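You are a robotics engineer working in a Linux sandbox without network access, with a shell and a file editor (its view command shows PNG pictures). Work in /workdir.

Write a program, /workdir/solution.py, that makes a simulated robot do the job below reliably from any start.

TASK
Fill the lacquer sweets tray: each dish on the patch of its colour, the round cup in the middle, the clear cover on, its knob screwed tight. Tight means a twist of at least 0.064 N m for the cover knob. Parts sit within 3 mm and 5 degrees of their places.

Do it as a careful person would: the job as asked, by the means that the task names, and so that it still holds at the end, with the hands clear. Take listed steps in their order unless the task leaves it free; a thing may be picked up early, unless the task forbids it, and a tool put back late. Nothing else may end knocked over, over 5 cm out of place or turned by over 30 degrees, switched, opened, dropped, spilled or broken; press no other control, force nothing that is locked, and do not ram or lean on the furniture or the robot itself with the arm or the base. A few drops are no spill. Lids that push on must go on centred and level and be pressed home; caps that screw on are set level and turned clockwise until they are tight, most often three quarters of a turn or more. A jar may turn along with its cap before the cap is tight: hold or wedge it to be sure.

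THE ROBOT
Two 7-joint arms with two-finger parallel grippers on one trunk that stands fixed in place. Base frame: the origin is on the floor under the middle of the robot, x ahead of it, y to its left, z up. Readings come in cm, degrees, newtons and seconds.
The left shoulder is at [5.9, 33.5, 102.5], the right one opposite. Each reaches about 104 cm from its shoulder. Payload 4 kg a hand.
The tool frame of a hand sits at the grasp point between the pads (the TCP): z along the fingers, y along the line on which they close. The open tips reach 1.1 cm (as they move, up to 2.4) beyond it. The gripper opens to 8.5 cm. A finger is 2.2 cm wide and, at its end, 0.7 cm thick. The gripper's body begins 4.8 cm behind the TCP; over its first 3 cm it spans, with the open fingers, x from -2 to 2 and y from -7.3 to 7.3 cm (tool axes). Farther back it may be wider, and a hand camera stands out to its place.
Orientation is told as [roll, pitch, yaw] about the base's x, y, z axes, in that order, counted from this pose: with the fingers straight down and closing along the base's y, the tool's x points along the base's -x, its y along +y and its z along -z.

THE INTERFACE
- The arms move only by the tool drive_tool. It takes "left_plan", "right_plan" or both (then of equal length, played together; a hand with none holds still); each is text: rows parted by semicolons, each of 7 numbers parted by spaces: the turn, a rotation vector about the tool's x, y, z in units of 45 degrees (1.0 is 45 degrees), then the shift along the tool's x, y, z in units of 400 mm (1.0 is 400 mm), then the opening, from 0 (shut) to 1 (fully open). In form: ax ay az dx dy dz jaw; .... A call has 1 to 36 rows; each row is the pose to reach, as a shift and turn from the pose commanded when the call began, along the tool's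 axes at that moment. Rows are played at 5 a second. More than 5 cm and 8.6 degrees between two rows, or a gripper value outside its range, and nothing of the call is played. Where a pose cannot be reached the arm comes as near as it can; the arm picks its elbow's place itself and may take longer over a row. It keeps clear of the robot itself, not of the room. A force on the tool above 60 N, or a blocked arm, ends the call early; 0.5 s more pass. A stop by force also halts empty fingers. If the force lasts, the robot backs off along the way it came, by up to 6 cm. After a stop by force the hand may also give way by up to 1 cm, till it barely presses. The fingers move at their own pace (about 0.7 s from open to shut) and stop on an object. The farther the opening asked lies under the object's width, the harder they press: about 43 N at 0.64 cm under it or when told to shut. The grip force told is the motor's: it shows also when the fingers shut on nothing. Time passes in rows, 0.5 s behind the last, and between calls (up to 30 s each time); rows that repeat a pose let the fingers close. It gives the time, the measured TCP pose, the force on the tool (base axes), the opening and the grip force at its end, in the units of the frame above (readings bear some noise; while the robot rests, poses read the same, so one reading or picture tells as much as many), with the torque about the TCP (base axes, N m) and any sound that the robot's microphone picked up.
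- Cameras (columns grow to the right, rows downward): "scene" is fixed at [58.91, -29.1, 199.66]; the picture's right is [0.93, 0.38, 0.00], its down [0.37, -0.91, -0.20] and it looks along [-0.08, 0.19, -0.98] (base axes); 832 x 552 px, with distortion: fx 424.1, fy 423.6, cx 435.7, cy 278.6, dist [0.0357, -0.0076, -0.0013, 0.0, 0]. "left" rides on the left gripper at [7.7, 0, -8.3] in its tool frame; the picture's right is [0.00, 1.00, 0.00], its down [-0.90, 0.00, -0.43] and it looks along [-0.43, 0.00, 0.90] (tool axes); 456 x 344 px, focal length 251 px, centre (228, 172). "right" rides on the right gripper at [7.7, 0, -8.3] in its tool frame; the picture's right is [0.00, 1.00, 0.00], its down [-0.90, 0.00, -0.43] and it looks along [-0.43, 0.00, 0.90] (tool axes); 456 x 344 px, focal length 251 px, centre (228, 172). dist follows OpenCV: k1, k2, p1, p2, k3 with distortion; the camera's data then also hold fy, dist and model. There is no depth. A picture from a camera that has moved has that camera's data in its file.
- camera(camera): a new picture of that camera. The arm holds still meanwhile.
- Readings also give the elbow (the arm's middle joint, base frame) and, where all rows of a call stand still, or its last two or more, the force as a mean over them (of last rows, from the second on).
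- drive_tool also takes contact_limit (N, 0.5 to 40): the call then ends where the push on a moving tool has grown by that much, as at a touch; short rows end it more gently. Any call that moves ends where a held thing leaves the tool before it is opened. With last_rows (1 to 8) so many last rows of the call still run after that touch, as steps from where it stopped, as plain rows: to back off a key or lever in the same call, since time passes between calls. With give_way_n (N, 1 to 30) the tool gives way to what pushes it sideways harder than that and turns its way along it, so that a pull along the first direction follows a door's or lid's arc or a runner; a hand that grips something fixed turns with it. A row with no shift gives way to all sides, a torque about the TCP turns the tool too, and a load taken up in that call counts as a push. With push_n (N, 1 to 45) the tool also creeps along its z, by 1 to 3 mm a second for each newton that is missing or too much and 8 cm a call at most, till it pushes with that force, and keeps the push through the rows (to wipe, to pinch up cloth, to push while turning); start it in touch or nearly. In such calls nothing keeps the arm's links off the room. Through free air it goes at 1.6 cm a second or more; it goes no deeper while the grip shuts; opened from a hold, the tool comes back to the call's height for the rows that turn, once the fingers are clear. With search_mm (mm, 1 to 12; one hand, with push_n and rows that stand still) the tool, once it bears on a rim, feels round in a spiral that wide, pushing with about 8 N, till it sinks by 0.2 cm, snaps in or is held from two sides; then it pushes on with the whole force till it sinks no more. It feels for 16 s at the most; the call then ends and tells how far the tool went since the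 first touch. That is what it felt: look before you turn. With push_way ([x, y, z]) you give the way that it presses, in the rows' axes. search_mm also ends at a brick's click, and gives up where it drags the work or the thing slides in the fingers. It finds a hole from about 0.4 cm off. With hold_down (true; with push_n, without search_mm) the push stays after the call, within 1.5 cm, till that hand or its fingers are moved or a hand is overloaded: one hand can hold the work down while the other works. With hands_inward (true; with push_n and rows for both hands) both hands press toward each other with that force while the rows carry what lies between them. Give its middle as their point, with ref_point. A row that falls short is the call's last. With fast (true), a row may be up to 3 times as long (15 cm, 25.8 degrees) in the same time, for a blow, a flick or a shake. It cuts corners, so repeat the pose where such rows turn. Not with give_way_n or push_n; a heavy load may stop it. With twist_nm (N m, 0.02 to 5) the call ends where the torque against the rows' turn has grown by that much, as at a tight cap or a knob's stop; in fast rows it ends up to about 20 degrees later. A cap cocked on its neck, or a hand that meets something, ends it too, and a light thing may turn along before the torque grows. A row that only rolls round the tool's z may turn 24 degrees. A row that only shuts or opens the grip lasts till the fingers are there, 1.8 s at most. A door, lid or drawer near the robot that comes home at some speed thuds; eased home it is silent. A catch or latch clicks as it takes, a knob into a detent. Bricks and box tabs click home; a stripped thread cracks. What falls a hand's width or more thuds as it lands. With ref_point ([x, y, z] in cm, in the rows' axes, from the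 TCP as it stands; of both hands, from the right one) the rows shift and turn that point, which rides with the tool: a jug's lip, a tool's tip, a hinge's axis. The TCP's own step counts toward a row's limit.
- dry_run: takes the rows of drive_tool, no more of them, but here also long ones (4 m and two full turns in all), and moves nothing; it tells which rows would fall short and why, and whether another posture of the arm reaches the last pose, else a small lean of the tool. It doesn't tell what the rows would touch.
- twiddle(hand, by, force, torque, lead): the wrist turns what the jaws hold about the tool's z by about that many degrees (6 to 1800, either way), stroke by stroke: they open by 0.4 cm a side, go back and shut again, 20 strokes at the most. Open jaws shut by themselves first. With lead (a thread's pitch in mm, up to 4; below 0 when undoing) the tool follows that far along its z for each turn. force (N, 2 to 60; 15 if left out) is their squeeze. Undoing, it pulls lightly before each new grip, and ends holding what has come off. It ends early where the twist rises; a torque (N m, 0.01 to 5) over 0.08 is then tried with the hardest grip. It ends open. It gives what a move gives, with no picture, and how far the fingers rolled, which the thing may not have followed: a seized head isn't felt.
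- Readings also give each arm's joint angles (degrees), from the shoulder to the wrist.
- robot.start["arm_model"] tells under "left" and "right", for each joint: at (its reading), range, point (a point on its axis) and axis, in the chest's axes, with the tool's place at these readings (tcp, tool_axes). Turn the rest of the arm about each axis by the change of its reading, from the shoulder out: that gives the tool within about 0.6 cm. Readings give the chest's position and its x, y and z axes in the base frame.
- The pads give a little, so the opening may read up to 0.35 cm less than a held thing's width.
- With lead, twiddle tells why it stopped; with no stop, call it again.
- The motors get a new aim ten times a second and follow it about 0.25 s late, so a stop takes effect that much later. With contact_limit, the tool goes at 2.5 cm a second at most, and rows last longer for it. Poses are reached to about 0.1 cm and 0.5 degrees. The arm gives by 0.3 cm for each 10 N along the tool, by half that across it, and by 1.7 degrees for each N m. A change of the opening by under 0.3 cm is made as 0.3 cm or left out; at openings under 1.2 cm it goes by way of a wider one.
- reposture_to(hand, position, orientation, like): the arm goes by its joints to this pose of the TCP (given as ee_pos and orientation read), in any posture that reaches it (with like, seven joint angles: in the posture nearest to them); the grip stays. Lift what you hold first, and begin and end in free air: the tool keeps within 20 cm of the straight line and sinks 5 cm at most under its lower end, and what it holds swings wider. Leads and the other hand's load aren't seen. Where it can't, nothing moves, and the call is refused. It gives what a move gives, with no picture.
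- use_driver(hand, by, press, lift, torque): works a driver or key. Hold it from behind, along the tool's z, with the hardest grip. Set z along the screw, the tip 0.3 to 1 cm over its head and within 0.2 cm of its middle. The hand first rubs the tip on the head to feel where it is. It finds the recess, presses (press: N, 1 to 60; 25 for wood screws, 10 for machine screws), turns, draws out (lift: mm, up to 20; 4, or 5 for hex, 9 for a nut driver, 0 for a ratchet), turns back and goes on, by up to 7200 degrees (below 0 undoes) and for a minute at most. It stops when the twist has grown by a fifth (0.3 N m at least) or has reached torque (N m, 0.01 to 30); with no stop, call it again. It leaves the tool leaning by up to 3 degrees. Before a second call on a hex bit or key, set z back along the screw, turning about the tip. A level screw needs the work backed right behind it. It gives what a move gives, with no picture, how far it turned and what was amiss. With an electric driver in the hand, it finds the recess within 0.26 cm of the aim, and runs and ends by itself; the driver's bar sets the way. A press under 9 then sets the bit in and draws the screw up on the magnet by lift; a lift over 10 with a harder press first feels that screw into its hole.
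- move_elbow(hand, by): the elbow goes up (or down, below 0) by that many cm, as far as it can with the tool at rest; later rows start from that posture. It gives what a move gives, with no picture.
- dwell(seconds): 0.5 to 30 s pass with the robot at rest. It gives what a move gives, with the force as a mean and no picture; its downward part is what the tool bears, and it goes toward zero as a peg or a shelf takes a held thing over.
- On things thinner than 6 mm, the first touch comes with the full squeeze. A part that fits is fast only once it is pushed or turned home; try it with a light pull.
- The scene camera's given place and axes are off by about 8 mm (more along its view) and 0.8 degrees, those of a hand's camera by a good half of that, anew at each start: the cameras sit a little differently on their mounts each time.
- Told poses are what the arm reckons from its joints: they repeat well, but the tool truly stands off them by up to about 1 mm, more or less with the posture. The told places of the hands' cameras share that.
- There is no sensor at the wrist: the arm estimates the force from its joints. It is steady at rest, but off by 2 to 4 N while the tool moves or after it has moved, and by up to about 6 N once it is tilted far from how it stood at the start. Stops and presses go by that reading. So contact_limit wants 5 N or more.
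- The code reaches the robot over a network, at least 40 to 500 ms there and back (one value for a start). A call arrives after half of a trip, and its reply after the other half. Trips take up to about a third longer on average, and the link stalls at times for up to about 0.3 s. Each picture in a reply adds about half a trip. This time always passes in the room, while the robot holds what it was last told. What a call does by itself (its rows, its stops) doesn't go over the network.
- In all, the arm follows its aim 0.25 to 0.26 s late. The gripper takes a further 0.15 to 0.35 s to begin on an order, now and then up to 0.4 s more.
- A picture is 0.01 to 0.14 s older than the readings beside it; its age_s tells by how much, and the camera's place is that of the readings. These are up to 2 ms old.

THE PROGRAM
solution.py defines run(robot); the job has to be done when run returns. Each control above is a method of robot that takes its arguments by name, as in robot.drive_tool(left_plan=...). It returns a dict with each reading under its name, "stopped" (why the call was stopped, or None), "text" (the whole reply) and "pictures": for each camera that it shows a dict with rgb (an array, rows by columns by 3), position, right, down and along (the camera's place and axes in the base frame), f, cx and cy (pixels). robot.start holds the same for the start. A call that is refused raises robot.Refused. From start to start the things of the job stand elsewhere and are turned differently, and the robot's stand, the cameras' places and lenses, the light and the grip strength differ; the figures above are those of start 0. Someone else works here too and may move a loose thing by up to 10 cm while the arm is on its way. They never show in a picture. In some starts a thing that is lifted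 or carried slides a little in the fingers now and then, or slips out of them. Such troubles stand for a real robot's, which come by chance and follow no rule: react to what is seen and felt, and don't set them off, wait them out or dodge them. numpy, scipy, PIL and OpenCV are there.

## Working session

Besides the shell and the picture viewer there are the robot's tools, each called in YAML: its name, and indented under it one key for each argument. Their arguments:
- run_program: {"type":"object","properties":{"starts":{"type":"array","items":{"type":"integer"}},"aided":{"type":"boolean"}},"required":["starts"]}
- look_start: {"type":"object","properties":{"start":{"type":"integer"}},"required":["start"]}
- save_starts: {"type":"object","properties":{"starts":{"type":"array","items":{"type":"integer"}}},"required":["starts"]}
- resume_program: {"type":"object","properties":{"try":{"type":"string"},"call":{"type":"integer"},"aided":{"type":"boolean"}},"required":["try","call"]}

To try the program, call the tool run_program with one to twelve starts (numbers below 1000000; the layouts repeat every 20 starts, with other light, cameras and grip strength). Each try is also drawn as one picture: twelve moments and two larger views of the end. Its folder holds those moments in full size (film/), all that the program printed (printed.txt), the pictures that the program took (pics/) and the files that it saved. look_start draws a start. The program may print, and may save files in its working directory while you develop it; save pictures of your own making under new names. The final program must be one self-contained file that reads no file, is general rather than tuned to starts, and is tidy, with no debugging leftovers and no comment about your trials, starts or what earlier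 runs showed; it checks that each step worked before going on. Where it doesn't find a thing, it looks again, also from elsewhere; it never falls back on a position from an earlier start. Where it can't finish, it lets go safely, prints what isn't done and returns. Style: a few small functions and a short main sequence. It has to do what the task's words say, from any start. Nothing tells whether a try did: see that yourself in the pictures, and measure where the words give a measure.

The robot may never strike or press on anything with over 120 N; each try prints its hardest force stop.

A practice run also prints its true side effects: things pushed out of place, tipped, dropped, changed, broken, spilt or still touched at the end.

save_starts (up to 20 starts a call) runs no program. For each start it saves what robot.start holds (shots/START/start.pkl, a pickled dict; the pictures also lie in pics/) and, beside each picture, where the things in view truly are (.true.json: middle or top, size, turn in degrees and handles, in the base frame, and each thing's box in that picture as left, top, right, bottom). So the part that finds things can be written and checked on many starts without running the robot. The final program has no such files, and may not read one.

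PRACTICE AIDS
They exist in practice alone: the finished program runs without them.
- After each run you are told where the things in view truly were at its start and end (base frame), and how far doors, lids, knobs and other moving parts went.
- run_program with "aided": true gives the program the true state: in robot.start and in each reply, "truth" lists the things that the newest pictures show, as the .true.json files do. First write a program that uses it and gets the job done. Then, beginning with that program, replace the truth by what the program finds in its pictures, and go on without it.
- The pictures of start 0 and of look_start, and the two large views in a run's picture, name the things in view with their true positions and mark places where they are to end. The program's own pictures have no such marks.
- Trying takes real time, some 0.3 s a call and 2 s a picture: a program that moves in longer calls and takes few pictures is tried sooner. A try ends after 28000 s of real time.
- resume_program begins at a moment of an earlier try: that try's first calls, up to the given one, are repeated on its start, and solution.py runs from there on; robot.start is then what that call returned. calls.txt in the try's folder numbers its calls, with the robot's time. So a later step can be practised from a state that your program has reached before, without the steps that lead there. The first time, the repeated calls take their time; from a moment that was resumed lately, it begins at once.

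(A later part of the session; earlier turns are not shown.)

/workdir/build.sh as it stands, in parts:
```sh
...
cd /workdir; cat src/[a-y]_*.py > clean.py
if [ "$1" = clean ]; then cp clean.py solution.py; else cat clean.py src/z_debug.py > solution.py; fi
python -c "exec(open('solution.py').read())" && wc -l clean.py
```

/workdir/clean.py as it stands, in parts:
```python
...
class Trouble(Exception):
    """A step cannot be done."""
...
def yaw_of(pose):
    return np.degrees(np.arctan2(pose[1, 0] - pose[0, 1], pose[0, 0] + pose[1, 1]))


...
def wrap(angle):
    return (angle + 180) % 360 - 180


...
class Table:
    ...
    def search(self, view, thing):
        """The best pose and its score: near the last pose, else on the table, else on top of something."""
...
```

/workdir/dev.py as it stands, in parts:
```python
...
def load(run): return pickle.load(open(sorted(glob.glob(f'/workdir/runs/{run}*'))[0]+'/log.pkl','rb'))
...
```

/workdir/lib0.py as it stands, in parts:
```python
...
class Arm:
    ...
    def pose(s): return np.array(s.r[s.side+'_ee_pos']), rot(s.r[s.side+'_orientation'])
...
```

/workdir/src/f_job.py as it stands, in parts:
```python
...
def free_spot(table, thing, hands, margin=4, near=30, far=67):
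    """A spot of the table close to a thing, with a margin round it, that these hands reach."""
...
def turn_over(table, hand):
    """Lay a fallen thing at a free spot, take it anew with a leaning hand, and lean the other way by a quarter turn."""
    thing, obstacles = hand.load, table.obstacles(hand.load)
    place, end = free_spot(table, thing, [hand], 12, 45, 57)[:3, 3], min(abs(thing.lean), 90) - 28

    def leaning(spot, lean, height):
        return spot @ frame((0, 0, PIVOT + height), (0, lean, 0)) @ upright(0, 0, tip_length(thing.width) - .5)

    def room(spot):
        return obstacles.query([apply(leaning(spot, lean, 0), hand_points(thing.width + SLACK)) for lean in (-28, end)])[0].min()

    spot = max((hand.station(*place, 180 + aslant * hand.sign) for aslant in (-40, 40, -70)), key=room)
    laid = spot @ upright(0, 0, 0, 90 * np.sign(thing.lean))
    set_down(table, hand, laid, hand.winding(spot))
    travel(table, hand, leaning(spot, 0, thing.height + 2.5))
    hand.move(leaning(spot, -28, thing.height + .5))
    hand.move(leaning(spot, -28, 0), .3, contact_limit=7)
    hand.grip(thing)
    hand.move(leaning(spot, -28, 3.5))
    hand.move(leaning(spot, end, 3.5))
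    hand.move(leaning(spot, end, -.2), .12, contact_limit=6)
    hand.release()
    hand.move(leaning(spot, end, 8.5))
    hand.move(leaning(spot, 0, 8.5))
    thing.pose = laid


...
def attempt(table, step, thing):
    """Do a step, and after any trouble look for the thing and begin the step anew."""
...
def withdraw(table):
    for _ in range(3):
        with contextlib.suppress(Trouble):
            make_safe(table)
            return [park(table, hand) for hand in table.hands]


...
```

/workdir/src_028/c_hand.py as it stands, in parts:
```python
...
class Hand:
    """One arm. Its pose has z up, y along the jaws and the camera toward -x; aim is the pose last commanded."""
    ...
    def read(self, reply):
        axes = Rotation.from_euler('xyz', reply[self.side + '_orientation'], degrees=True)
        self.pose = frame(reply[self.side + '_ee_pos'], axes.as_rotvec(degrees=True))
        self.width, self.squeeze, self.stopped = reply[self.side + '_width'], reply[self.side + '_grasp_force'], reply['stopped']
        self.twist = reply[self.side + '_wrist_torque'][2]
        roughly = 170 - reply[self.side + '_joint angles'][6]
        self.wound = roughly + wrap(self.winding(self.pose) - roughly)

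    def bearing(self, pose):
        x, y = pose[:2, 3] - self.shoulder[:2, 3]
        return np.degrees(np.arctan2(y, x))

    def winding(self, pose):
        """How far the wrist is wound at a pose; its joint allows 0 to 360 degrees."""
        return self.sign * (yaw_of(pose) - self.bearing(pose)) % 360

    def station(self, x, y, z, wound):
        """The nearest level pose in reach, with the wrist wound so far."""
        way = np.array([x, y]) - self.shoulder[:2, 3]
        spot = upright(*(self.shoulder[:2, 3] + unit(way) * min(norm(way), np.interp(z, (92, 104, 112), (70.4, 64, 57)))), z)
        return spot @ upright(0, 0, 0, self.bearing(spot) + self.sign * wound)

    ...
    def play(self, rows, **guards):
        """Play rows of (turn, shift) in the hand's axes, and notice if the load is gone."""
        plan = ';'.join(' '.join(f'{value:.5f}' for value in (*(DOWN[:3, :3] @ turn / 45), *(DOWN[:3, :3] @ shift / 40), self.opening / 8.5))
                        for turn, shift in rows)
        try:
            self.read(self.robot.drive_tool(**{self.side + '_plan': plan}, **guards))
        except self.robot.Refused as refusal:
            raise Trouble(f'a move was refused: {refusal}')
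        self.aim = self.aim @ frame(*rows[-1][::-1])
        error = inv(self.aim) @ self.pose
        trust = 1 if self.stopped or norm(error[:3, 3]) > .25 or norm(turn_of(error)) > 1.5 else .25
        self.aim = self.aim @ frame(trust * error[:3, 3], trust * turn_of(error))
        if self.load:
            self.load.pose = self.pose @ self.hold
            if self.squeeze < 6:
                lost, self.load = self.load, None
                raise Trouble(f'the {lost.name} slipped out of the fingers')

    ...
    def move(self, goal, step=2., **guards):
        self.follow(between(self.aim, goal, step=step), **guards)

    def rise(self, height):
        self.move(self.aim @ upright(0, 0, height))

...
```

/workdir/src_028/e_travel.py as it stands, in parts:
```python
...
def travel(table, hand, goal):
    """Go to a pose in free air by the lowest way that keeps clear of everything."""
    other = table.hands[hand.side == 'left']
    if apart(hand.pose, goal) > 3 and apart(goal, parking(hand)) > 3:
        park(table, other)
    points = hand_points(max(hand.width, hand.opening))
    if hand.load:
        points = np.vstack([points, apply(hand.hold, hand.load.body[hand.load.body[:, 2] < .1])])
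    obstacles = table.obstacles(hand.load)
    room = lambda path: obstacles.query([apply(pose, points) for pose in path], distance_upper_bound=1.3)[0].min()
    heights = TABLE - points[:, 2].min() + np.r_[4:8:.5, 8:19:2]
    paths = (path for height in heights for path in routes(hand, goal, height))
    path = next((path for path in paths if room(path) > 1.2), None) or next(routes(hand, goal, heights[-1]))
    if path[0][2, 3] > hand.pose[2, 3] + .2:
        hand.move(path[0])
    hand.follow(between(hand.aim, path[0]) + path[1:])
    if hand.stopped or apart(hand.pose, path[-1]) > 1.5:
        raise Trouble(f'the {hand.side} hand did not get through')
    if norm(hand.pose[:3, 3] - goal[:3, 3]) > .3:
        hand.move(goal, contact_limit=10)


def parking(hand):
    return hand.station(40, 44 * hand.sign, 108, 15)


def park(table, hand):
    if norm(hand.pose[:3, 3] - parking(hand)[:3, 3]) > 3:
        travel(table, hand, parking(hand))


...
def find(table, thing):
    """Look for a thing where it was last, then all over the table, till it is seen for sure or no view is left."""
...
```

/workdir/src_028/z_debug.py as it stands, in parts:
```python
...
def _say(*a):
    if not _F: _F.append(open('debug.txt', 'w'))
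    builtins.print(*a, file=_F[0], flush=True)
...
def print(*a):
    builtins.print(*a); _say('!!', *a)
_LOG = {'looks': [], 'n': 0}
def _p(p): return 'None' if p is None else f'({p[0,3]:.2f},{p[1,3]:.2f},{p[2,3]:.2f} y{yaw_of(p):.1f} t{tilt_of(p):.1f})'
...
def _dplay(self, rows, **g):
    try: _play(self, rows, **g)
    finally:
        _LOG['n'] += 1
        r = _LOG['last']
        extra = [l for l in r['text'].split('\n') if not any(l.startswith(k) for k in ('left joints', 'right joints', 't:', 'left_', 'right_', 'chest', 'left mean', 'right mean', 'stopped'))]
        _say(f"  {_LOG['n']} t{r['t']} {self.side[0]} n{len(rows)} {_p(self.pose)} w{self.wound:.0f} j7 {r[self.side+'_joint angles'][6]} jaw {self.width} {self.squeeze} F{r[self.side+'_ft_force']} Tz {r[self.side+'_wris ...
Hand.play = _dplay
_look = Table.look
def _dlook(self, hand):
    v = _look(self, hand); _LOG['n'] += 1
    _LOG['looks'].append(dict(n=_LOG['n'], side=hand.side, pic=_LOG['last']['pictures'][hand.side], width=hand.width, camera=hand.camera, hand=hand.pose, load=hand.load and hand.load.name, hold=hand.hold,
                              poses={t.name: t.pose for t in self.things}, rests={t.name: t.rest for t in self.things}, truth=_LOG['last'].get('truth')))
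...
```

View /workdir/v/s.png

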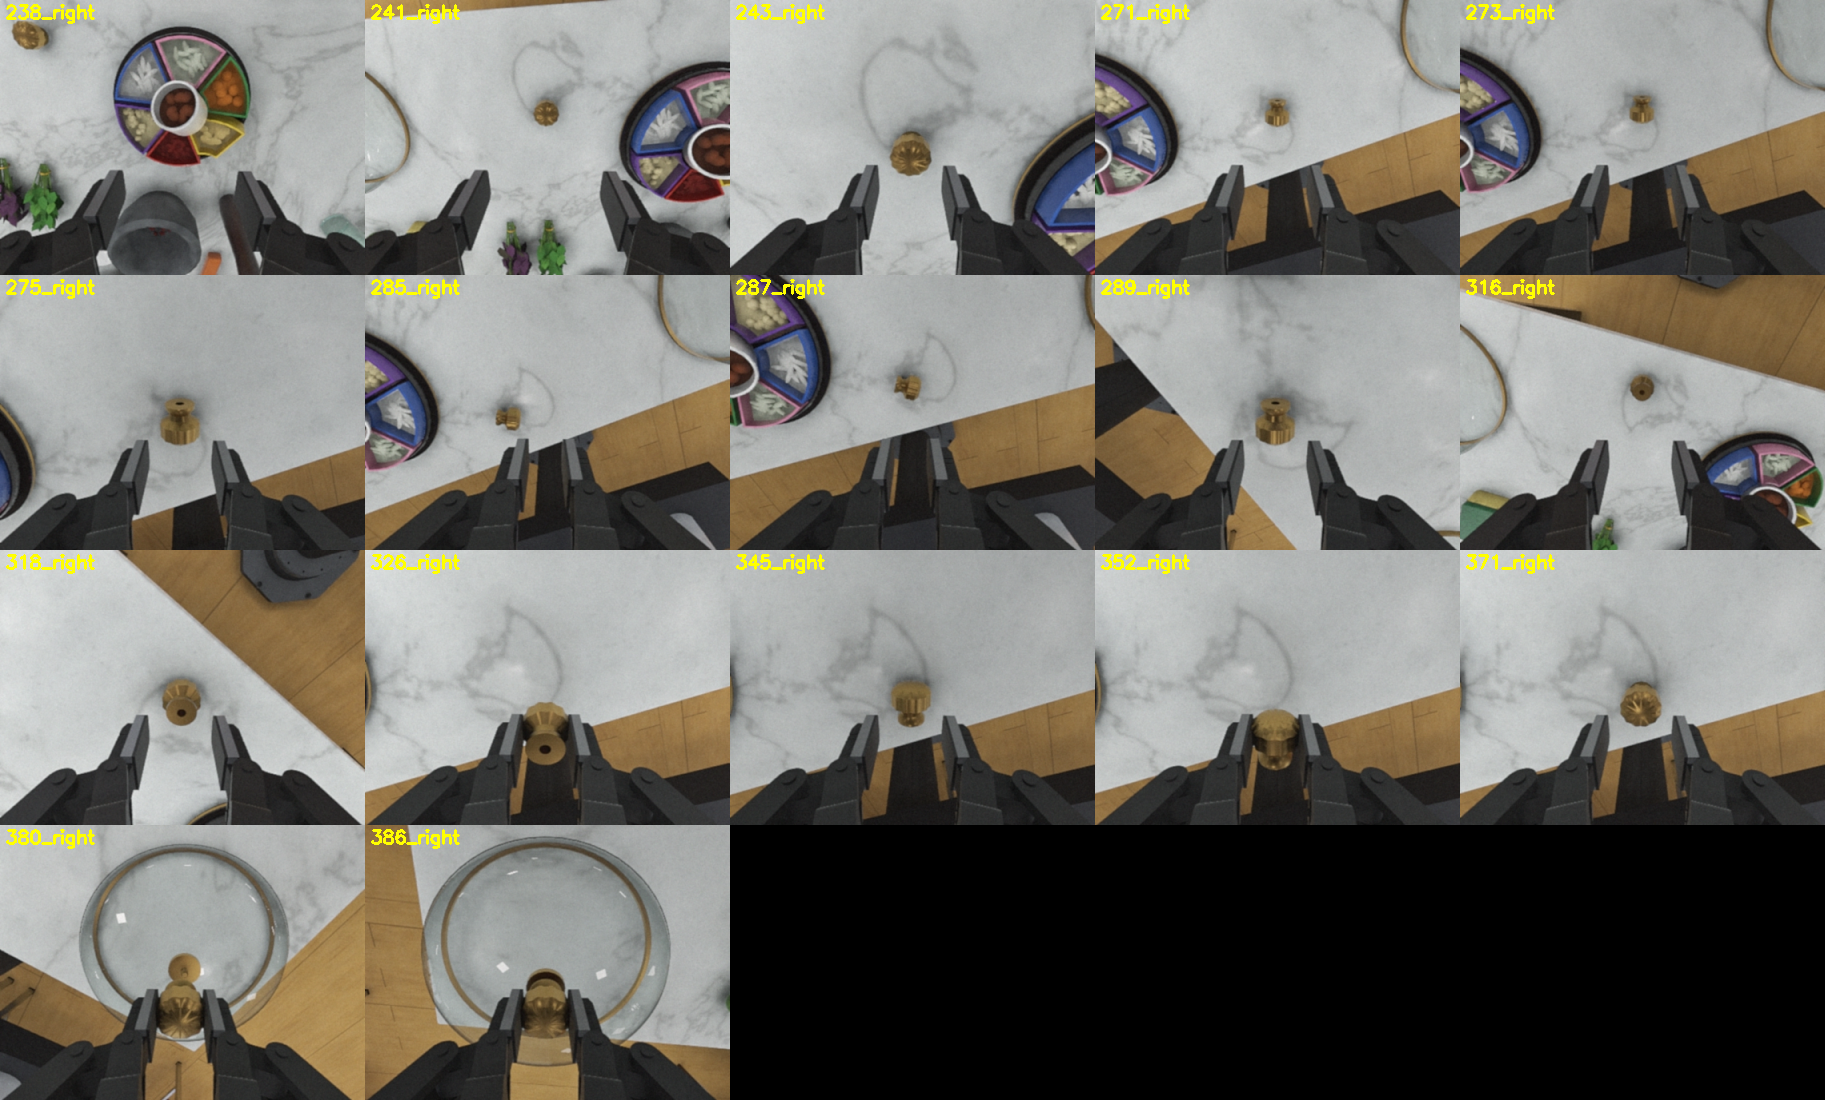

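```bash
cd /workdir; grep -E "^  [0-9]+ t" runs/031_start40/debug.txt | cut -c1-130 | sed -n '10,140p'; python - <<'E'
from dev import *
L=load('031'); m=L['start']['arm_model']['right']; print(m['range'], m['at'])
E
```

```text
  12 t451.0 r n11 (55.00,-18.98,89.30 y156.5 t0.1) w220 j7 -19.3 jaw 2.96 22.3 F[3.0, 2.2, -1.0] Tz -0.08   
  13 t452.0 r n1 (55.07,-18.98,89.32 y156.6 t0.4) w220 j7 -19.6 jaw 2.96 22.2 F[1.3, 1.6, -1.0] Tz 0.03   
  14 t456.8 r n20 (55.03,-19.02,86.99 y156.6 t0.4) w220 j7 -18.1 jaw 2.96 22.7 F[1.7, 0.9, 3.4] Tz -0.06 {'contact_limit': 6}  
  15 t461.4 r n18 (55.07,-18.99,85.28 y156.6 t0.4) w220 j7 -17.5 jaw 2.96 22.7 F[2.5, 0.4, -0.5] Tz -0.01 {'contact_limit': 6} sto
  16 t462.9 r n1 (55.07,-18.99,85.28 y156.6 t0.1) w220 j7 -17.1 jaw 4.04 0.2 F[3.5, -0.2, 0.9] Tz -0.06   
  17 t464.3 r n3 (54.99,-18.97,90.27 y156.6 t0.1) w220 j7 -19.5 jaw 4.04 0.0 F[0.8, 1.8, 1.1] Tz -0.12   
  18 t465.9 r n4 (55.00,-19.01,90.90 y156.1 t0.1) w220 j7 -20.3 jaw 4.04 0.1 F[3.4, 0.0, -0.6] Tz -0.09   
  19 t467.5 r n4 (55.72,-19.36,88.79 y156.5 t27.9) w219 j7 -17.1 jaw 4.04 0.0 F[0.8, 0.5, 1.2] Tz 0.0   
  20 t470.7 r n12 (55.75,-19.33,85.07 y156.5 t28.0) w219 j7 -15.8 jaw 4.0 0.1 F[0.5, 1.8, 1.1] Tz 0.12 {'contact_limit': 7}  
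  21 t472.8 r n1 (55.77,-19.34,85.10 y156.5 t28.0) w219 j7 -15.9 jaw 2.96 27.1 F[0.5, 1.7, 1.1] Tz 0.1   
  22 t474.0 r n2 (55.78,-19.33,88.64 y156.4 t27.9) w219 j7 -16.9 jaw 2.96 27.4 F[1.2, 1.3, -1.6] Tz -0.01   
  23 t477.2 r n12 (53.52,-18.33,87.97 y156.5 t62.1) w221 j7 -52.8 jaw 2.92 26.7 F[4.2, -2.1, 0.1] Tz -0.06   
  24 t482.1 r n20 (53.47,-18.37,85.60 y156.5 t61.9) w221 j7 -54.4 jaw 2.92 26.5 F[2.7, -1.0, -0.7] Tz -0.13 {'contact_limit': 6}  
  25 t485.3 r n12 (53.50,-18.28,84.26 y156.5 t62.0) w221 j7 -55.4 jaw 2.92 27.1 F[2.5, -1.6, 1.9] Tz 0.02 {'contact_limit': 6}  
  26 t487.0 r n1 (53.41,-18.33,84.14 y156.0 t62.0) w222 j7 -55.6 jaw 4.0 0.0 F[4.1, -2.4, -0.1] Tz -0.1   
  27 t488.9 r n5 (53.49,-18.30,92.87 y156.1 t61.9) w222 j7 -48.4 jaw 4.0 0.1 F[4.3, -2.4, -0.6] Tz -0.06   
  28 t491.7 r n9 (55.05,-19.00,93.95 y156.5 t0.2) w220 j7 -17.3 jaw 4.0 0.0 F[3.1, -0.7, 1.3] Tz -0.17   
  29 t493.7 r n6 (55.01,-19.01,99.00 y156.5 t0.2) w220 j7 -19.7 jaw 4.0 0.1 F[1.6, 1.6, 1.5] Tz -0.15   
  31 t496.8 r n4 (54.49,-18.79,98.97 y157.0 t0.2) w220 j7 -19.8 jaw 4.0 0.1 F[1.3, 0.3, -1.8] Tz -0.04   
  33 t500.4 r n8 (54.39,-18.88,88.86 y155.1 t0.3) w222 j7 -16.9 jaw 4.0 0.0 F[1.6, 1.2, -1.1] Tz 0.01   
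  35 t502.2 r n1 (54.45,-18.81,88.77 y155.6 t0.3) w221 j7 -16.4 jaw 4.0 0.0 F[1.7, 1.4, 0.0] Tz -0.04   
  36 t505.4 r n12 (54.47,-18.85,85.25 y155.6 t0.4) w221 j7 -14.9 jaw 4.0 0.1 F[1.7, 1.1, 0.6] Tz 0.06 {'contact_limit': 7}  
  37 t507.6 r n1 (54.44,-18.86,85.30 y155.6 t0.4) w221 j7 -14.3 jaw 2.88 27.6 F[1.3, 1.1, -2.3] Tz -0.11   
  38 t508.7 r n1 (54.50,-18.86,86.83 y155.4 t0.3) w221 j7 -15.4 jaw 2.88 27.1 F[3.2, 0.5, 0.1] Tz -0.16   
  39 t510.1 r n2 (54.50,-18.90,89.33 y155.5 t0.3) w221 j7 -16.2 jaw 2.88 27.3 F[3.6, -0.8, 0.4] Tz -0.14   
  40 t511.6 r n4 (53.99,-20.02,89.28 y155.4 t0.2) w220 j7 -15.1 jaw 2.0 0.1 F[1.9, 1.8, -0.6] Tz -0.15  stopped in row 4 (right ha
  41 t513.0 r n3 (53.94,-20.07,94.33 y155.5 t0.2) w220 j7 -17.8 jaw 2.12 0.0 F[1.4, 0.0, -1.5] Tz -0.15   
  42 t514.8 r n5 (53.99,-20.04,98.98 y155.4 t0.2) w220 j7 -20.1 jaw 2.12 0.1 F[0.5, 1.0, -2.6] Tz -0.09   
  44 t518.4 r n6 (51.91,-14.20,98.99 y162.5 t0.1) w220 j7 -20.5 jaw 2.08 0.1 F[1.5, 0.4, -1.8] Tz -0.04   
  46 t524.4 r n18 (51.89,-14.20,88.82 y-120.6 t0.1) w143 j7 49.2 jaw 4.0 0.0 F[1.9, -0.5, 0.9] Tz -0.08   
  48 t526.3 r n1 (51.86,-14.05,88.83 y-121.2 t0.1) w144 j7 48.5 jaw 4.0 0.0 F[3.0, 0.8, -1.9] Tz -0.14   
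  49 t529.5 r n12 (51.84,-14.12,85.26 y-121.1 t0.1) w144 j7 49.4 jaw 4.0 0.1 F[1.9, 1.6, -0.3] Tz -0.08 {'contact_limit': 7}  
  50 t531.6 r n1 (51.81,-14.09,85.28 y-121.1 t0.2) w144 j7 49.6 jaw 2.88 27.2 F[0.5, 0.8, 0.1] Tz -0.03   
  51 t532.6 r n1 (51.86,-14.15,86.78 y-121.1 t0.2) w144 j7 49.1 jaw 2.88 27.7 F[3.8, 0.0, -0.5] Tz -0.14   
  52 t534.0 r n2 (51.83,-14.15,89.33 y-121.1 t0.2) w144 j7 48.2 jaw 2.88 26.7 F[2.4, 0.4, -1.2] Tz -0.11   
  53 t537.8 r n15 (50.05,-17.93,89.27 y159.6 t0.1) w220 j7 -15.0 jaw 2.88 27.8 F[1.6, 1.7, -0.1] Tz -0.08   
  54 t538.9 r n1 (50.06,-17.93,89.29 y159.7 t0.1) w220 j7 -15.0 jaw 2.88 27.5 F[1.6, 1.6, -0.2] Tz -0.07   
  55 t543.8 r n20 (50.03,-17.95,86.93 y159.2 t0.1) w220 j7 -14.1 jaw 2.88 26.7 F[1.4, 1.3, -1.0] Tz 0.02 {'contact_limit': 6}  
  56 t547.9 r n18 (50.03,-17.93,85.25 y159.2 t0.4) w220 j7 -12.8 jaw 2.88 27.7 F[1.5, 1.8, 1.7] Tz 0.01 {'contact_limit': 6} stopp
  57 t549.4 r n1 (50.03,-17.93,85.25 y159.2 t0.4) w220 j7 -12.8 jaw 4.0 0.0 F[1.5, 1.9, 1.2] Tz 0.01   
  58 t550.8 r n3 (49.95,-17.92,90.28 y159.2 t0.5) w220 j7 -16.2 jaw 4.0 0.1 F[1.5, 0.0, -0.1] Tz -0.1   
  59 t552.4 r n4 (50.00,-17.97,90.80 y159.2 t0.1) w220 j7 -16.9 jaw 4.0 0.1 F[1.9, 0.1, -2.6] Tz -0.03   
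  60 t554.0 r n4 (50.80,-18.24,88.65 y159.5 t27.7) w219 j7 -11.4 jaw 4.0 0.0 F[1.1, 2.2, 0.9] Tz -0.03   
  61 t557.2 r n12 (50.80,-18.31,85.16 y159.4 t27.9) w219 j7 -9.7 jaw 4.0 0.0 F[0.1, 0.1, -0.5] Tz 0.01 {'contact_limit': 7}  
  62 t559.3 r n1 (50.80,-18.31,85.18 y159.4 t27.9) w219 j7 -9.7 jaw 2.92 27.6 F[0.0, 0.0, -0.5] Tz 0.0   
  63 t560.5 r n2 (50.83,-18.31,88.64 y159.5 t27.8) w219 j7 -10.9 jaw 2.92 27.1 F[1.2, 4.5, -0.4] Tz 0.27   
  64 t564.4 r n12 (48.36,-17.40,87.89 y159.4 t61.9) w221 j7 -22.3 jaw 2.92 27.3 F[3.8, -4.0, 0.3] Tz 0.13   
  65 t569.2 r n20 (48.43,-17.45,85.52 y159.4 t61.8) w221 j7 -26.4 jaw 2.92 27.7 F[3.5, -2.9, 1.0] Tz 0.08 {'contact_limit': 6}  
  66 t572.2 r n11 (48.43,-17.44,84.19 y159.3 t61.8) w221 j7 -28.6 jaw 2.92 27.3 F[4.4, -2.1, -0.8] Tz -0.08 {'contact_limit': 6}  
  67 t573.6 r n1 (48.43,-17.48,84.20 y159.4 t62.1) w221 j7 -28.5 jaw 4.0 0.0 F[3.8, -1.7, -0.6] Tz 0.05   
  68 t576.0 r n5 (48.45,-17.39,92.84 y159.3 t61.9) w221 j7 10.0 jaw 4.0 0.1 F[3.2, -2.4, 1.0] Tz -0.09   
  69 t579.5 r n9 (50.01,-18.00,93.87 y159.3 t0.2) w-140 j7 133.7 jaw 4.0 0.2 F[1.3, 0.1, -0.8] Tz 0.0   
  70 t584.3 r n20 (50.05,-18.02,99.02 y43.2 t0.3) w336 j7 13.7 jaw 4.0 0.1 F[1.1, 0.9, 1.1] Tz -0.12   
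  71 t586.1 r n5 (50.01,-18.00,99.00 y14.3 t0.3) w365 j7 -15.8 jaw 4.0 0.2 F[1.9, -0.3, -0.6] Tz -0.09   
  73 t590.8 r n11 (50.17,-17.94,88.87 y39.2 t0.1) w340 j7 -0.7 jaw 4.0 0.1 F[1.4, 0.3, 0.7] Tz 0.02   
  75 t592.8 r n1 (50.17,-17.93,88.89 y39.1 t0.1) w340 j7 -0.8 jaw 4.0 0.0 F[1.5, 0.2, 0.7] Tz 0.0   
  76 t596.2 r n13 (50.09,-17.92,85.27 y39.2 t0.1) w340 j7 -2.9 jaw 4.0 0.1 F[2.8, -0.1, 0.6] Tz -0.03 {'contact_limit': 7}  
  77 t598.4 r n1 (50.10,-17.93,85.28 y39.1 t0.1) w340 j7 -2.9 jaw 2.88 27.4 F[2.8, 0.0, 0.6] Tz -0.03   
  78 t599.4 r n1 (50.07,-17.93,86.79 y39.1 t0.1) w340 j7 -2.1 jaw 2.88 27.1 F[2.4, 1.0, -0.7] Tz -0.21   
  79 t600.7 r n2 (50.07,-17.95,89.26 y39.1 t0.1) w340 j7 -0.9 jaw 2.88 27.0 F[0.9, -0.2, -0.4] Tz -0.24   
  80 t605.5 r n20 (50.01,-18.02,89.30 y159.4 t0.0) w220 j7 100.5 jaw 2.88 27.1 F[0.9, 0.2, -0.2] Tz -0.02   
  82 t607.1 r n1 (49.91,-17.92,89.27 y159.4 t0.0) w220 j7 100.3 jaw 2.88 27.4 F[0.5, 2.0, -2.5] Tz 0.03   
  83 t611.9 r n20 (49.94,-17.97,86.88 y159.3 t0.0) w220 j7 98.8 jaw 2.88 27.1 F[1.0, 1.6, 0.8] Tz 0.01 {'contact_limit': 6}  
  84 t616.2 r n19 (49.95,-18.02,85.28 y159.4 t0.4) w220 j7 98.0 jaw 2.88 27.5 F[2.7, 1.1, 2.2] Tz -0.12 {'contact_limit': 6} stopp
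  85 t617.6 r n1 (49.95,-18.02,85.28 y159.4 t0.4) w220 j7 98.0 jaw 4.0 0.1 F[2.8, 1.1, 1.6] Tz -0.12   
  86 t619.0 r n3 (49.91,-17.94,90.29 y159.4 t0.5) w220 j7 101.2 jaw 4.0 0.1 F[0.4, 0.4, 0.2] Tz -0.11   
  87 t620.9 r n4 (49.97,-18.02,90.94 y159.4 t0.0) w220 j7 102.1 jaw 4.0 0.0 F[2.4, 0.3, 0.6] Tz -0.15   
  88 t622.5 r n4 (50.73,-18.25,88.68 y159.6 t28.4) w219 j7 118.3 jaw 4.0 0.1 F[1.7, 0.4, 1.1] Tz 0.08   
  89 t625.8 r n12 (50.84,-18.30,85.15 y159.5 t28.2) w219 j7 118.4 jaw 4.0 0.0 F[2.7, 1.8, -0.1] Tz 0.1 {'contact_limit': 7}  
  90 t628.0 r n1 (50.84,-18.29,85.16 y159.5 t28.2) w219 j7 118.4 jaw 2.88 27.7 F[2.6, 2.0, 0.0] Tz 0.12   
  91 t629.1 r n2 (50.81,-18.33,88.70 y159.5 t28.0) w219 j7 118.0 jaw 2.88 27.4 F[1.6, 1.0, 0.1] Tz -0.07   
  92 t632.8 r n13 (48.48,-17.34,87.87 y159.3 t62.1) w221 j7 7.6 jaw 2.88 27.3 F[3.9, -1.7, -0.7] Tz -0.09   
  93 t637.6 r n20 (48.49,-17.41,85.45 y159.1 t62.0) w222 j7 3.5 jaw 2.88 27.7 F[3.7, -2.6, -0.4] Tz -0.1 {'contact_limit': 6}  
  94 t640.6 r n11 (48.45,-17.43,84.30 y159.1 t62.2) w222 j7 1.7 jaw 2.88 27.3 F[4.4, -3.8, 2.5] Tz -0.01 {'contact_limit': 6}  
  95 t642.0 r n1 (48.43,-17.43,84.15 y159.4 t62.0) w221 j7 2.3 jaw 4.0 0.0 F[3.6, -3.0, 0.1] Tz 0.09   
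  96 t643.8 r n5 (48.40,-17.45,92.91 y159.4 t62.0) w221 j7 18.0 jaw 4.0 0.1 F[3.4, -4.8, -0.1] Tz 0.15   
  97 t646.7 r n9 (50.01,-17.98,93.92 y159.3 t0.1) w220 j7 106.0 jaw 4.0 0.1 F[0.9, 0.4, 0.8] Tz -0.14   
  98 t648.6 r n5 (50.01,-18.03,88.87 y159.3 t0.1) w220 j7 102.8 jaw 4.0 0.1 F[2.4, 1.4, -1.3] Tz -0.09   
  100 t650.2 r n1 (50.47,-18.15,88.90 y160.3 t0.1) w219 j7 104.2 jaw 4.0 0.1 F[2.0, -0.8, 0.0] Tz -0.12   
  101 t653.6 r n13 (50.48,-18.17,85.22 y160.3 t0.1) w219 j7 101.8 jaw 4.0 0.0 F[2.8, 0.5, 0.6] Tz -0.09 {'contact_limit': 7}  
  102 t655.6 r n1 (50.47,-18.18,85.24 y160.3 t0.1) w219 j7 101.8 jaw 2.88 27.3 F[2.8, 0.3, 1.0] Tz -0.06   
  103 t656.7 r n1 (50.45,-18.17,86.78 y160.3 t0.1) w219 j7 102.7 jaw 2.88 27.2 F[1.4, 1.3, -1.7] Tz -0.1   
  104 t658.0 r n2 (50.42,-18.15,89.29 y160.3 t0.1) w219 j7 104.2 jaw 2.88 14.9 F[2.0, 1.6, -1.2] Tz -0.09   
  105 t659.6 r n4 (50.03,-18.00,89.18 y159.3 t0.1) w220 j7 102.8 jaw 2.88 27.2 F[2.9, 2.8, 0.2] Tz -0.15   
  107 t661.3 r n1 (49.89,-18.01,89.18 y158.2 t0.1) w221 j7 101.8 jaw 2.88 26.7 F[2.5, 0.9, -1.7] Tz -0.17   
  108 t666.1 r n20 (49.94,-18.01,86.81 y158.3 t0.1) w221 j7 100.3 jaw 2.88 26.9 F[2.8, 0.3, 0.9] Tz -0.03 {'contact_limit': 6}  
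  109 t670.2 r n19 (49.91,-17.95,85.42 y158.3 t0.1) w221 j7 99.3 jaw 2.88 27.0 F[2.2, 0.6, -0.3] Tz -0.06 {'contact_limit': 6} sto
  110 t671.8 r n1 (49.91,-17.95,85.42 y158.3 t0.1) w221 j7 99.3 jaw 4.0 0.0 F[2.2, 0.6, -0.6] Tz -0.05   
  111 t673.2 r n3 (49.88,-18.01,90.45 y158.2 t0.1) w221 j7 102.4 jaw 4.0 0.2 F[4.8, 0.8, 1.9] Tz -0.06   
  112 t674.8 r n4 (49.98,-17.99,90.83 y159.2 t0.1) w220 j7 103.5 jaw 4.0 0.0 F[2.6, 2.3, 0.1] Tz -0.19   
  113 t676.6 r n4 (50.79,-18.37,88.60 y159.3 t27.9) w219 j7 119.4 jaw 4.0 0.0 F[0.1, 0.4, 0.9] Tz -0.01   
  114 t679.8 r n12 (50.81,-18.37,85.09 y159.2 t27.9) w219 j7 119.3 jaw 4.0 0.1 F[4.3, 1.1, 1.7] Tz 0.14 {'contact_limit': 7}  
  115 t681.9 r n1 (50.82,-18.38,85.13 y159.2 t27.9) w219 j7 119.3 jaw 2.88 27.3 F[4.9, 1.2, 1.9] Tz 0.18   
  116 t683.2 r n2 (50.81,-18.28,88.70 y159.2 t27.8) w219 j7 118.9 jaw 2.88 26.9 F[2.4, 3.2, 0.7] Tz 0.19   
  117 t686.6 r n12 (48.52,-17.45,87.87 y159.1 t62.2) w221 j7 8.3 jaw 2.88 27.2 F[4.2, -3.5, 0.6] Tz 0.05   
  118 t691.4 r n20 (48.46,-17.41,85.47 y159.0 t62.0) w222 j7 4.7 jaw 2.88 27.2 F[3.0, -1.0, 0.4] Tz -0.15 {'contact_limit': 6}  
  119 t693.9 r n11 (48.46,-17.43,85.01 y159.0 t62.3) w222 j7 3.6 jaw 2.88 27.5 F[4.8, -3.8, 0.3] Tz 0.02 {'contact_limit': 6} stop
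  120 t695.3 r n1 (48.45,-17.43,85.00 y159.0 t62.3) w222 j7 3.6 jaw 4.0 0.0 F[4.8, -3.9, -0.3] Tz 0.02   
  121 t696.9 r n4 (48.50,-17.42,92.91 y159.4 t61.8) w221 j7 18.0 jaw 4.0 0.0 F[4.9, -3.1, -0.3] Tz 0.06   
  122 t699.7 r n9 (50.09,-17.95,93.88 y159.7 t0.4) w220 j7 106.9 jaw 4.0 0.1 F[1.9, -0.9, -2.2] Tz -0.21   
  123 t701.8 r n6 (49.99,-18.05,88.83 y159.7 t0.3) w220 j7 103.6 jaw 4.0 0.0 F[2.2, -0.6, 0.2] Tz -0.07   
  125 t703.9 r n1 (49.99,-18.05,88.84 y159.7 t0.3) w220 j7 103.6 jaw 4.0 0.1 F[2.3, -0.6, 0.2] Tz -0.07   
  126 t707.1 r n12 (50.07,-18.07,85.25 y159.3 t0.1) w220 j7 100.8 jaw 4.0 0.0 F[2.2, 2.5, 0.3] Tz -0.05 {'contact_limit': 7}  
  127 t709.3 r n1 (50.05,-18.07,85.26 y159.3 t0.1) w220 j7 100.8 jaw 2.88 27.2 F[2.7, 2.5, -0.7] Tz -0.05   
  128 t710.3 r n1 (50.03,-18.09,86.72 y159.3 t0.1) w220 j7 101.7 jaw 2.88 27.3 F[0.8, -0.1, 0.2] Tz -0.05   
  129 t711.5 r n2 (50.02,-18.11,89.33 y159.3 t0.1) w220 j7 103.3 jaw 2.88 27.2 F[2.8, 0.1, 0.1] Tz -0.17   
  130 t716.4 r n20 (56.82,-44.35,94.13 y-179.3 t0.1) w167 j7 158.0 jaw 2.88 27.4 F[2.0, 1.8, -1.7] Tz -0.16   
  131 t718.8 r n20 (56.73,-44.16,93.98 y-144.5 t0.4) w133 j7 175.1 jaw 2.88 27.5 F[4.0, -0.3, -0.4] Tz -0.09   ['right hand out of
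  133 t720.4 r n1 (56.75,-44.29,94.02 y-144.5 t0.4) w133 j7 175.3 jaw 2.88 27.1 F[2.9, 1.1, 0.6] Tz -0.07   
  134 t725.3 r n20 (56.83,-44.47,91.67 y-144.5 t0.1) w132 j7 175.2 jaw 2.88 27.3 F[1.5, -0.8, 0.5] Tz -0.12 {'contact_limit': 6}  
  135 t727.8 r n9 (56.88,-44.46,91.09 y-144.5 t0.2) w132 j7 175.0 jaw 2.88 27.6 F[1.1, -0.1, 0.8] Tz -0.07 {'contact_limit': 6} st
  136 t736.9 r n34 (56.85,-44.46,90.98 y-84.0 t0.1) w432 j7 -111.7 jaw 2.88 27.0 F[0.8, -0.3, 7.7] Tz -0.07 {'push_n': 8}  
  137 t737.9 r n1 (56.86,-44.54,92.24 y-84.1 t0.2) w432 j7 -110.8 jaw 2.88 27.5 F[3.2, -0.2, -1.8] Tz -0.14   
  139 t741.6 r n11 (56.92,-44.45,91.00 y-84.1 t0.1) w432 j7 -111.8 jaw 2.88 27.6 F[1.6, -0.2, 2.8] Tz -0.01 {'contact_limit': 6} s
  140 t743.0 r n1 (56.92,-44.44,91.00 y-84.1 t0.1) w432 j7 -111.8 jaw 3.96 0.0 F[1.6, 0.0, 2.6] Tz -0.01   
  141 t744.4 r n3 (56.92,-44.43,96.04 y-84.1 t0.1) w432 j7 -108.9 jaw 3.96 0.0 F[4.2, 2.3, -1.3] Tz -0.25   
  142 t749.3 r n20 (39.98,-43.90,108.00 y-14.8 t0.1) w358 j7 -49.2 jaw 3.96 0.0 F[1.7, 1.0, 0.9] Tz 0.06   
  143 t754.1 r n20 (39.94,-44.00,107.97 y134.6 t0.2) w208 j7 98.3 jaw 3.96 0.1 F[1.9, 0.5, -1.8] Tz -0.11   
  144 t757.5 r n20 (39.89,-43.92,107.96 y-134.6 t0.2) w118 j7 175.3 jaw 3.96 0.0 F[2.2, 0.4, 1.2] Tz -0.04   ['right hand out of r
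  145 t757.5 r n7 (39.89,-43.92,107.96 y-134.6 t0.2) w118 j7 175.3 jaw 3.96 0.0 F[2.2, 0.4, 1.2] Tz -0.04   ['right hand out of re
[[-175.0, 175.0], [-126.0, 126.0], [-175.0, 175.0], [2.0, 145.0], [-175.0, 175.0], [-117.0, 117.0], [-175.0, 175.0]] [-25.78, 18.15, -62.4, 87.8, 16.15, 83.78, 142.79]
```

```bash
cd /workdir; python - <<'E'
s=open('src/c_hand.py').read()
s=s.replace("""        self.wound = roughly + wrap(self.winding(self.pose) - roughly)
""","""        self.wound = roughly + wrap(self.winding(self.pose) - roughly)
        self.contorted = abs(self.wound - roughly) > 80

    def ask(self, control, **arguments):
        try:
            self.read(control(**arguments))
        except self.robot.Refused as refusal:
            raise Trouble(f'a move was refused: {refusal}')
""")
s=s.replace("""        try:
            self.read(self.robot.drive_tool(**{self.side + '_plan': plan}, **guards))
        except self.robot.Refused as refusal:
            raise Trouble(f'a move was refused: {refusal}')
        self.aim = self.aim @""","""        self.ask(self.robot.drive_tool, **{self.side + '_plan': plan}, **guards)
        self.aim = self.aim @""")
s=s.replace("""    def rise(self, height):""","""    def reposture(self, goal):
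        \"\"\"Go to a pose by the joints, into the posture in which the arm began.\"\"\"
        self.ask(self.robot.reposture_to, hand=self.side, position=goal[:3, 3].tolist(), orientation=[0., 0., float(yaw_of(goal))],
                 like=self.robot.start[self.side + '_joint angles'])
        self.aim = self.pose

    def rise(self, height):""")
open('src/c_hand.py','w').write(s)
s=open('src/e_travel.py').read()
s=s.replace("""        park(table, other)
    points =""","""        park(table, other)
    if hand.contorted:
        hand.move(hand.station(*hand.pose[:2, 3], 112, hand.wound))
        hand.reposture(parking(hand))
    points =""")
open('src/e_travel.py','w').write(s)
s=open('src/f_job.py').read()
s=s.replace("free_spot(table, thing, [hand], 12, 45, 57)","free_spot(table, thing, [hand], 12, 52, 58)")
open('src/f_job.py','w').write(s)
s=open('src/z_debug.py').read()
s=s.replace("""j7 {r[self.side+'_joint angles'][6]} jaw""","""j {np.round(r[self.side+'_joint angles']).astype(int).tolist()} jaw""")
s=s.replace("""Hand.play = _dplay""","""Hand.play = _dplay
_rep = Hand.reposture
def _drep(self, goal):
    _rep(self, goal); _LOG['n'] += 1; _say('!! reposture', _p(self.pose), _LOG['last'][self.side + '_joint angles'], self.stopped)
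Hand.reposture = _drep""")
open('src/z_debug.py','w').write(s)
E
grep -h -E "^  [0-9]+ t" runs/019*/debug.txt | python -c "
import sys,re,numpy as np
d=[int(m[1])-(170-float(m[2])) for l in sys.stdin if (m:=re.search(r' w(-?\d+) j7 (-?[\d.]+)',l))]
print(np.percentile(d,(0,1,50,99,100)))"
cat > b9.py <<'E'
def body(table, robot):
    knob = table.knob
    knob.touched = True
    try:
        find(table, knob)
        attempt(table, start_knob, knob)
        attempt(table, screw, table.cover)
        print('started')
    except Trouble as t: print('FAILED', t)
    withdraw(table)
E
python mkresume.py 031 72 b9.py; sed -n '267,272p' runs/031_start40/calls.txt
```

```text
[-50.2   -47.7    12.     58.282  60.5  ]
1119 clean.py
267 573.6 s drive_tool
268 576.0 s drive_tool
269 579.5 s drive_tool
270 584.3 s drive_tool
271 586.1 s drive_tool
272 586.5 s camera
```

resume_program:
  try: "031_start40"
  call: 269

```text
start 40: the program ran to its end; ended at 781 s after 73 calls; force stops 0; side effects: none; picture: runs/032_start40/film.png
truly, at the start (base frame, cm): lacquer sweets tray middle [61.5, 3.2, 83.0], turned -88.0 degrees; red sweets dish middle [67.2, 20.3, 83.5], turned -109.0 degrees; yellow sweets dish middle [55.3, 46.1, 83.5], turned 177.0 degrees; green sweets dish middle [67.9, -12.9, 83.5], turned -97.0 degrees; pink sweets dish middle [55.6, 20.3, 83.5], turned 97.0 degrees; blue sweets dish middle [68.3, 33.2, 83.5], turned -60.0 degrees; purple sweets dish middle [49.2, -13.5, 83.5], turned 92.0 degrees; round sweets cup middle [60.6, -25.5, 84.2], turned 24.0 degrees; clear tray cover middle [56.8, -44.5, 85.0], turned -140.0 degrees; cover knob middle [56.3, -16.1, 83.5], turned -126.0 degrees
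truly, at the end (base frame, cm): lacquer sweets tray middle [61.5, 3.2, 83.0], turned -88.0 degrees; red sweets dish middle [67.2, 3.3, 84.3], turned -88.0 degrees; yellow sweets dish middle [64.5, 8.1, 84.8], turned 91.0 degrees; green sweets dish middle [58.5, 8.1, 84.3], turned 32.0 degrees; pink sweets dish middle [55.8, 3.0, 84.3], turned 92.0 degrees; blue sweets dish middle [58.9, -1.8, 84.3], turned 153.0 degrees; purple sweets dish middle [64.6, -1.6, 84.3], turned -148.0 degrees; round sweets cup middle [61.1, 3.0, 87.1], turned 76.0 degrees; clear tray cover middle [56.8, -44.5, 85.0], turned -140.0 degrees; cover knob middle [56.8, -44.5, 89.0], turned 72.0 degrees; lime middle [78.0, -47.0, 84.0], turned -80.0 degrees
started
```

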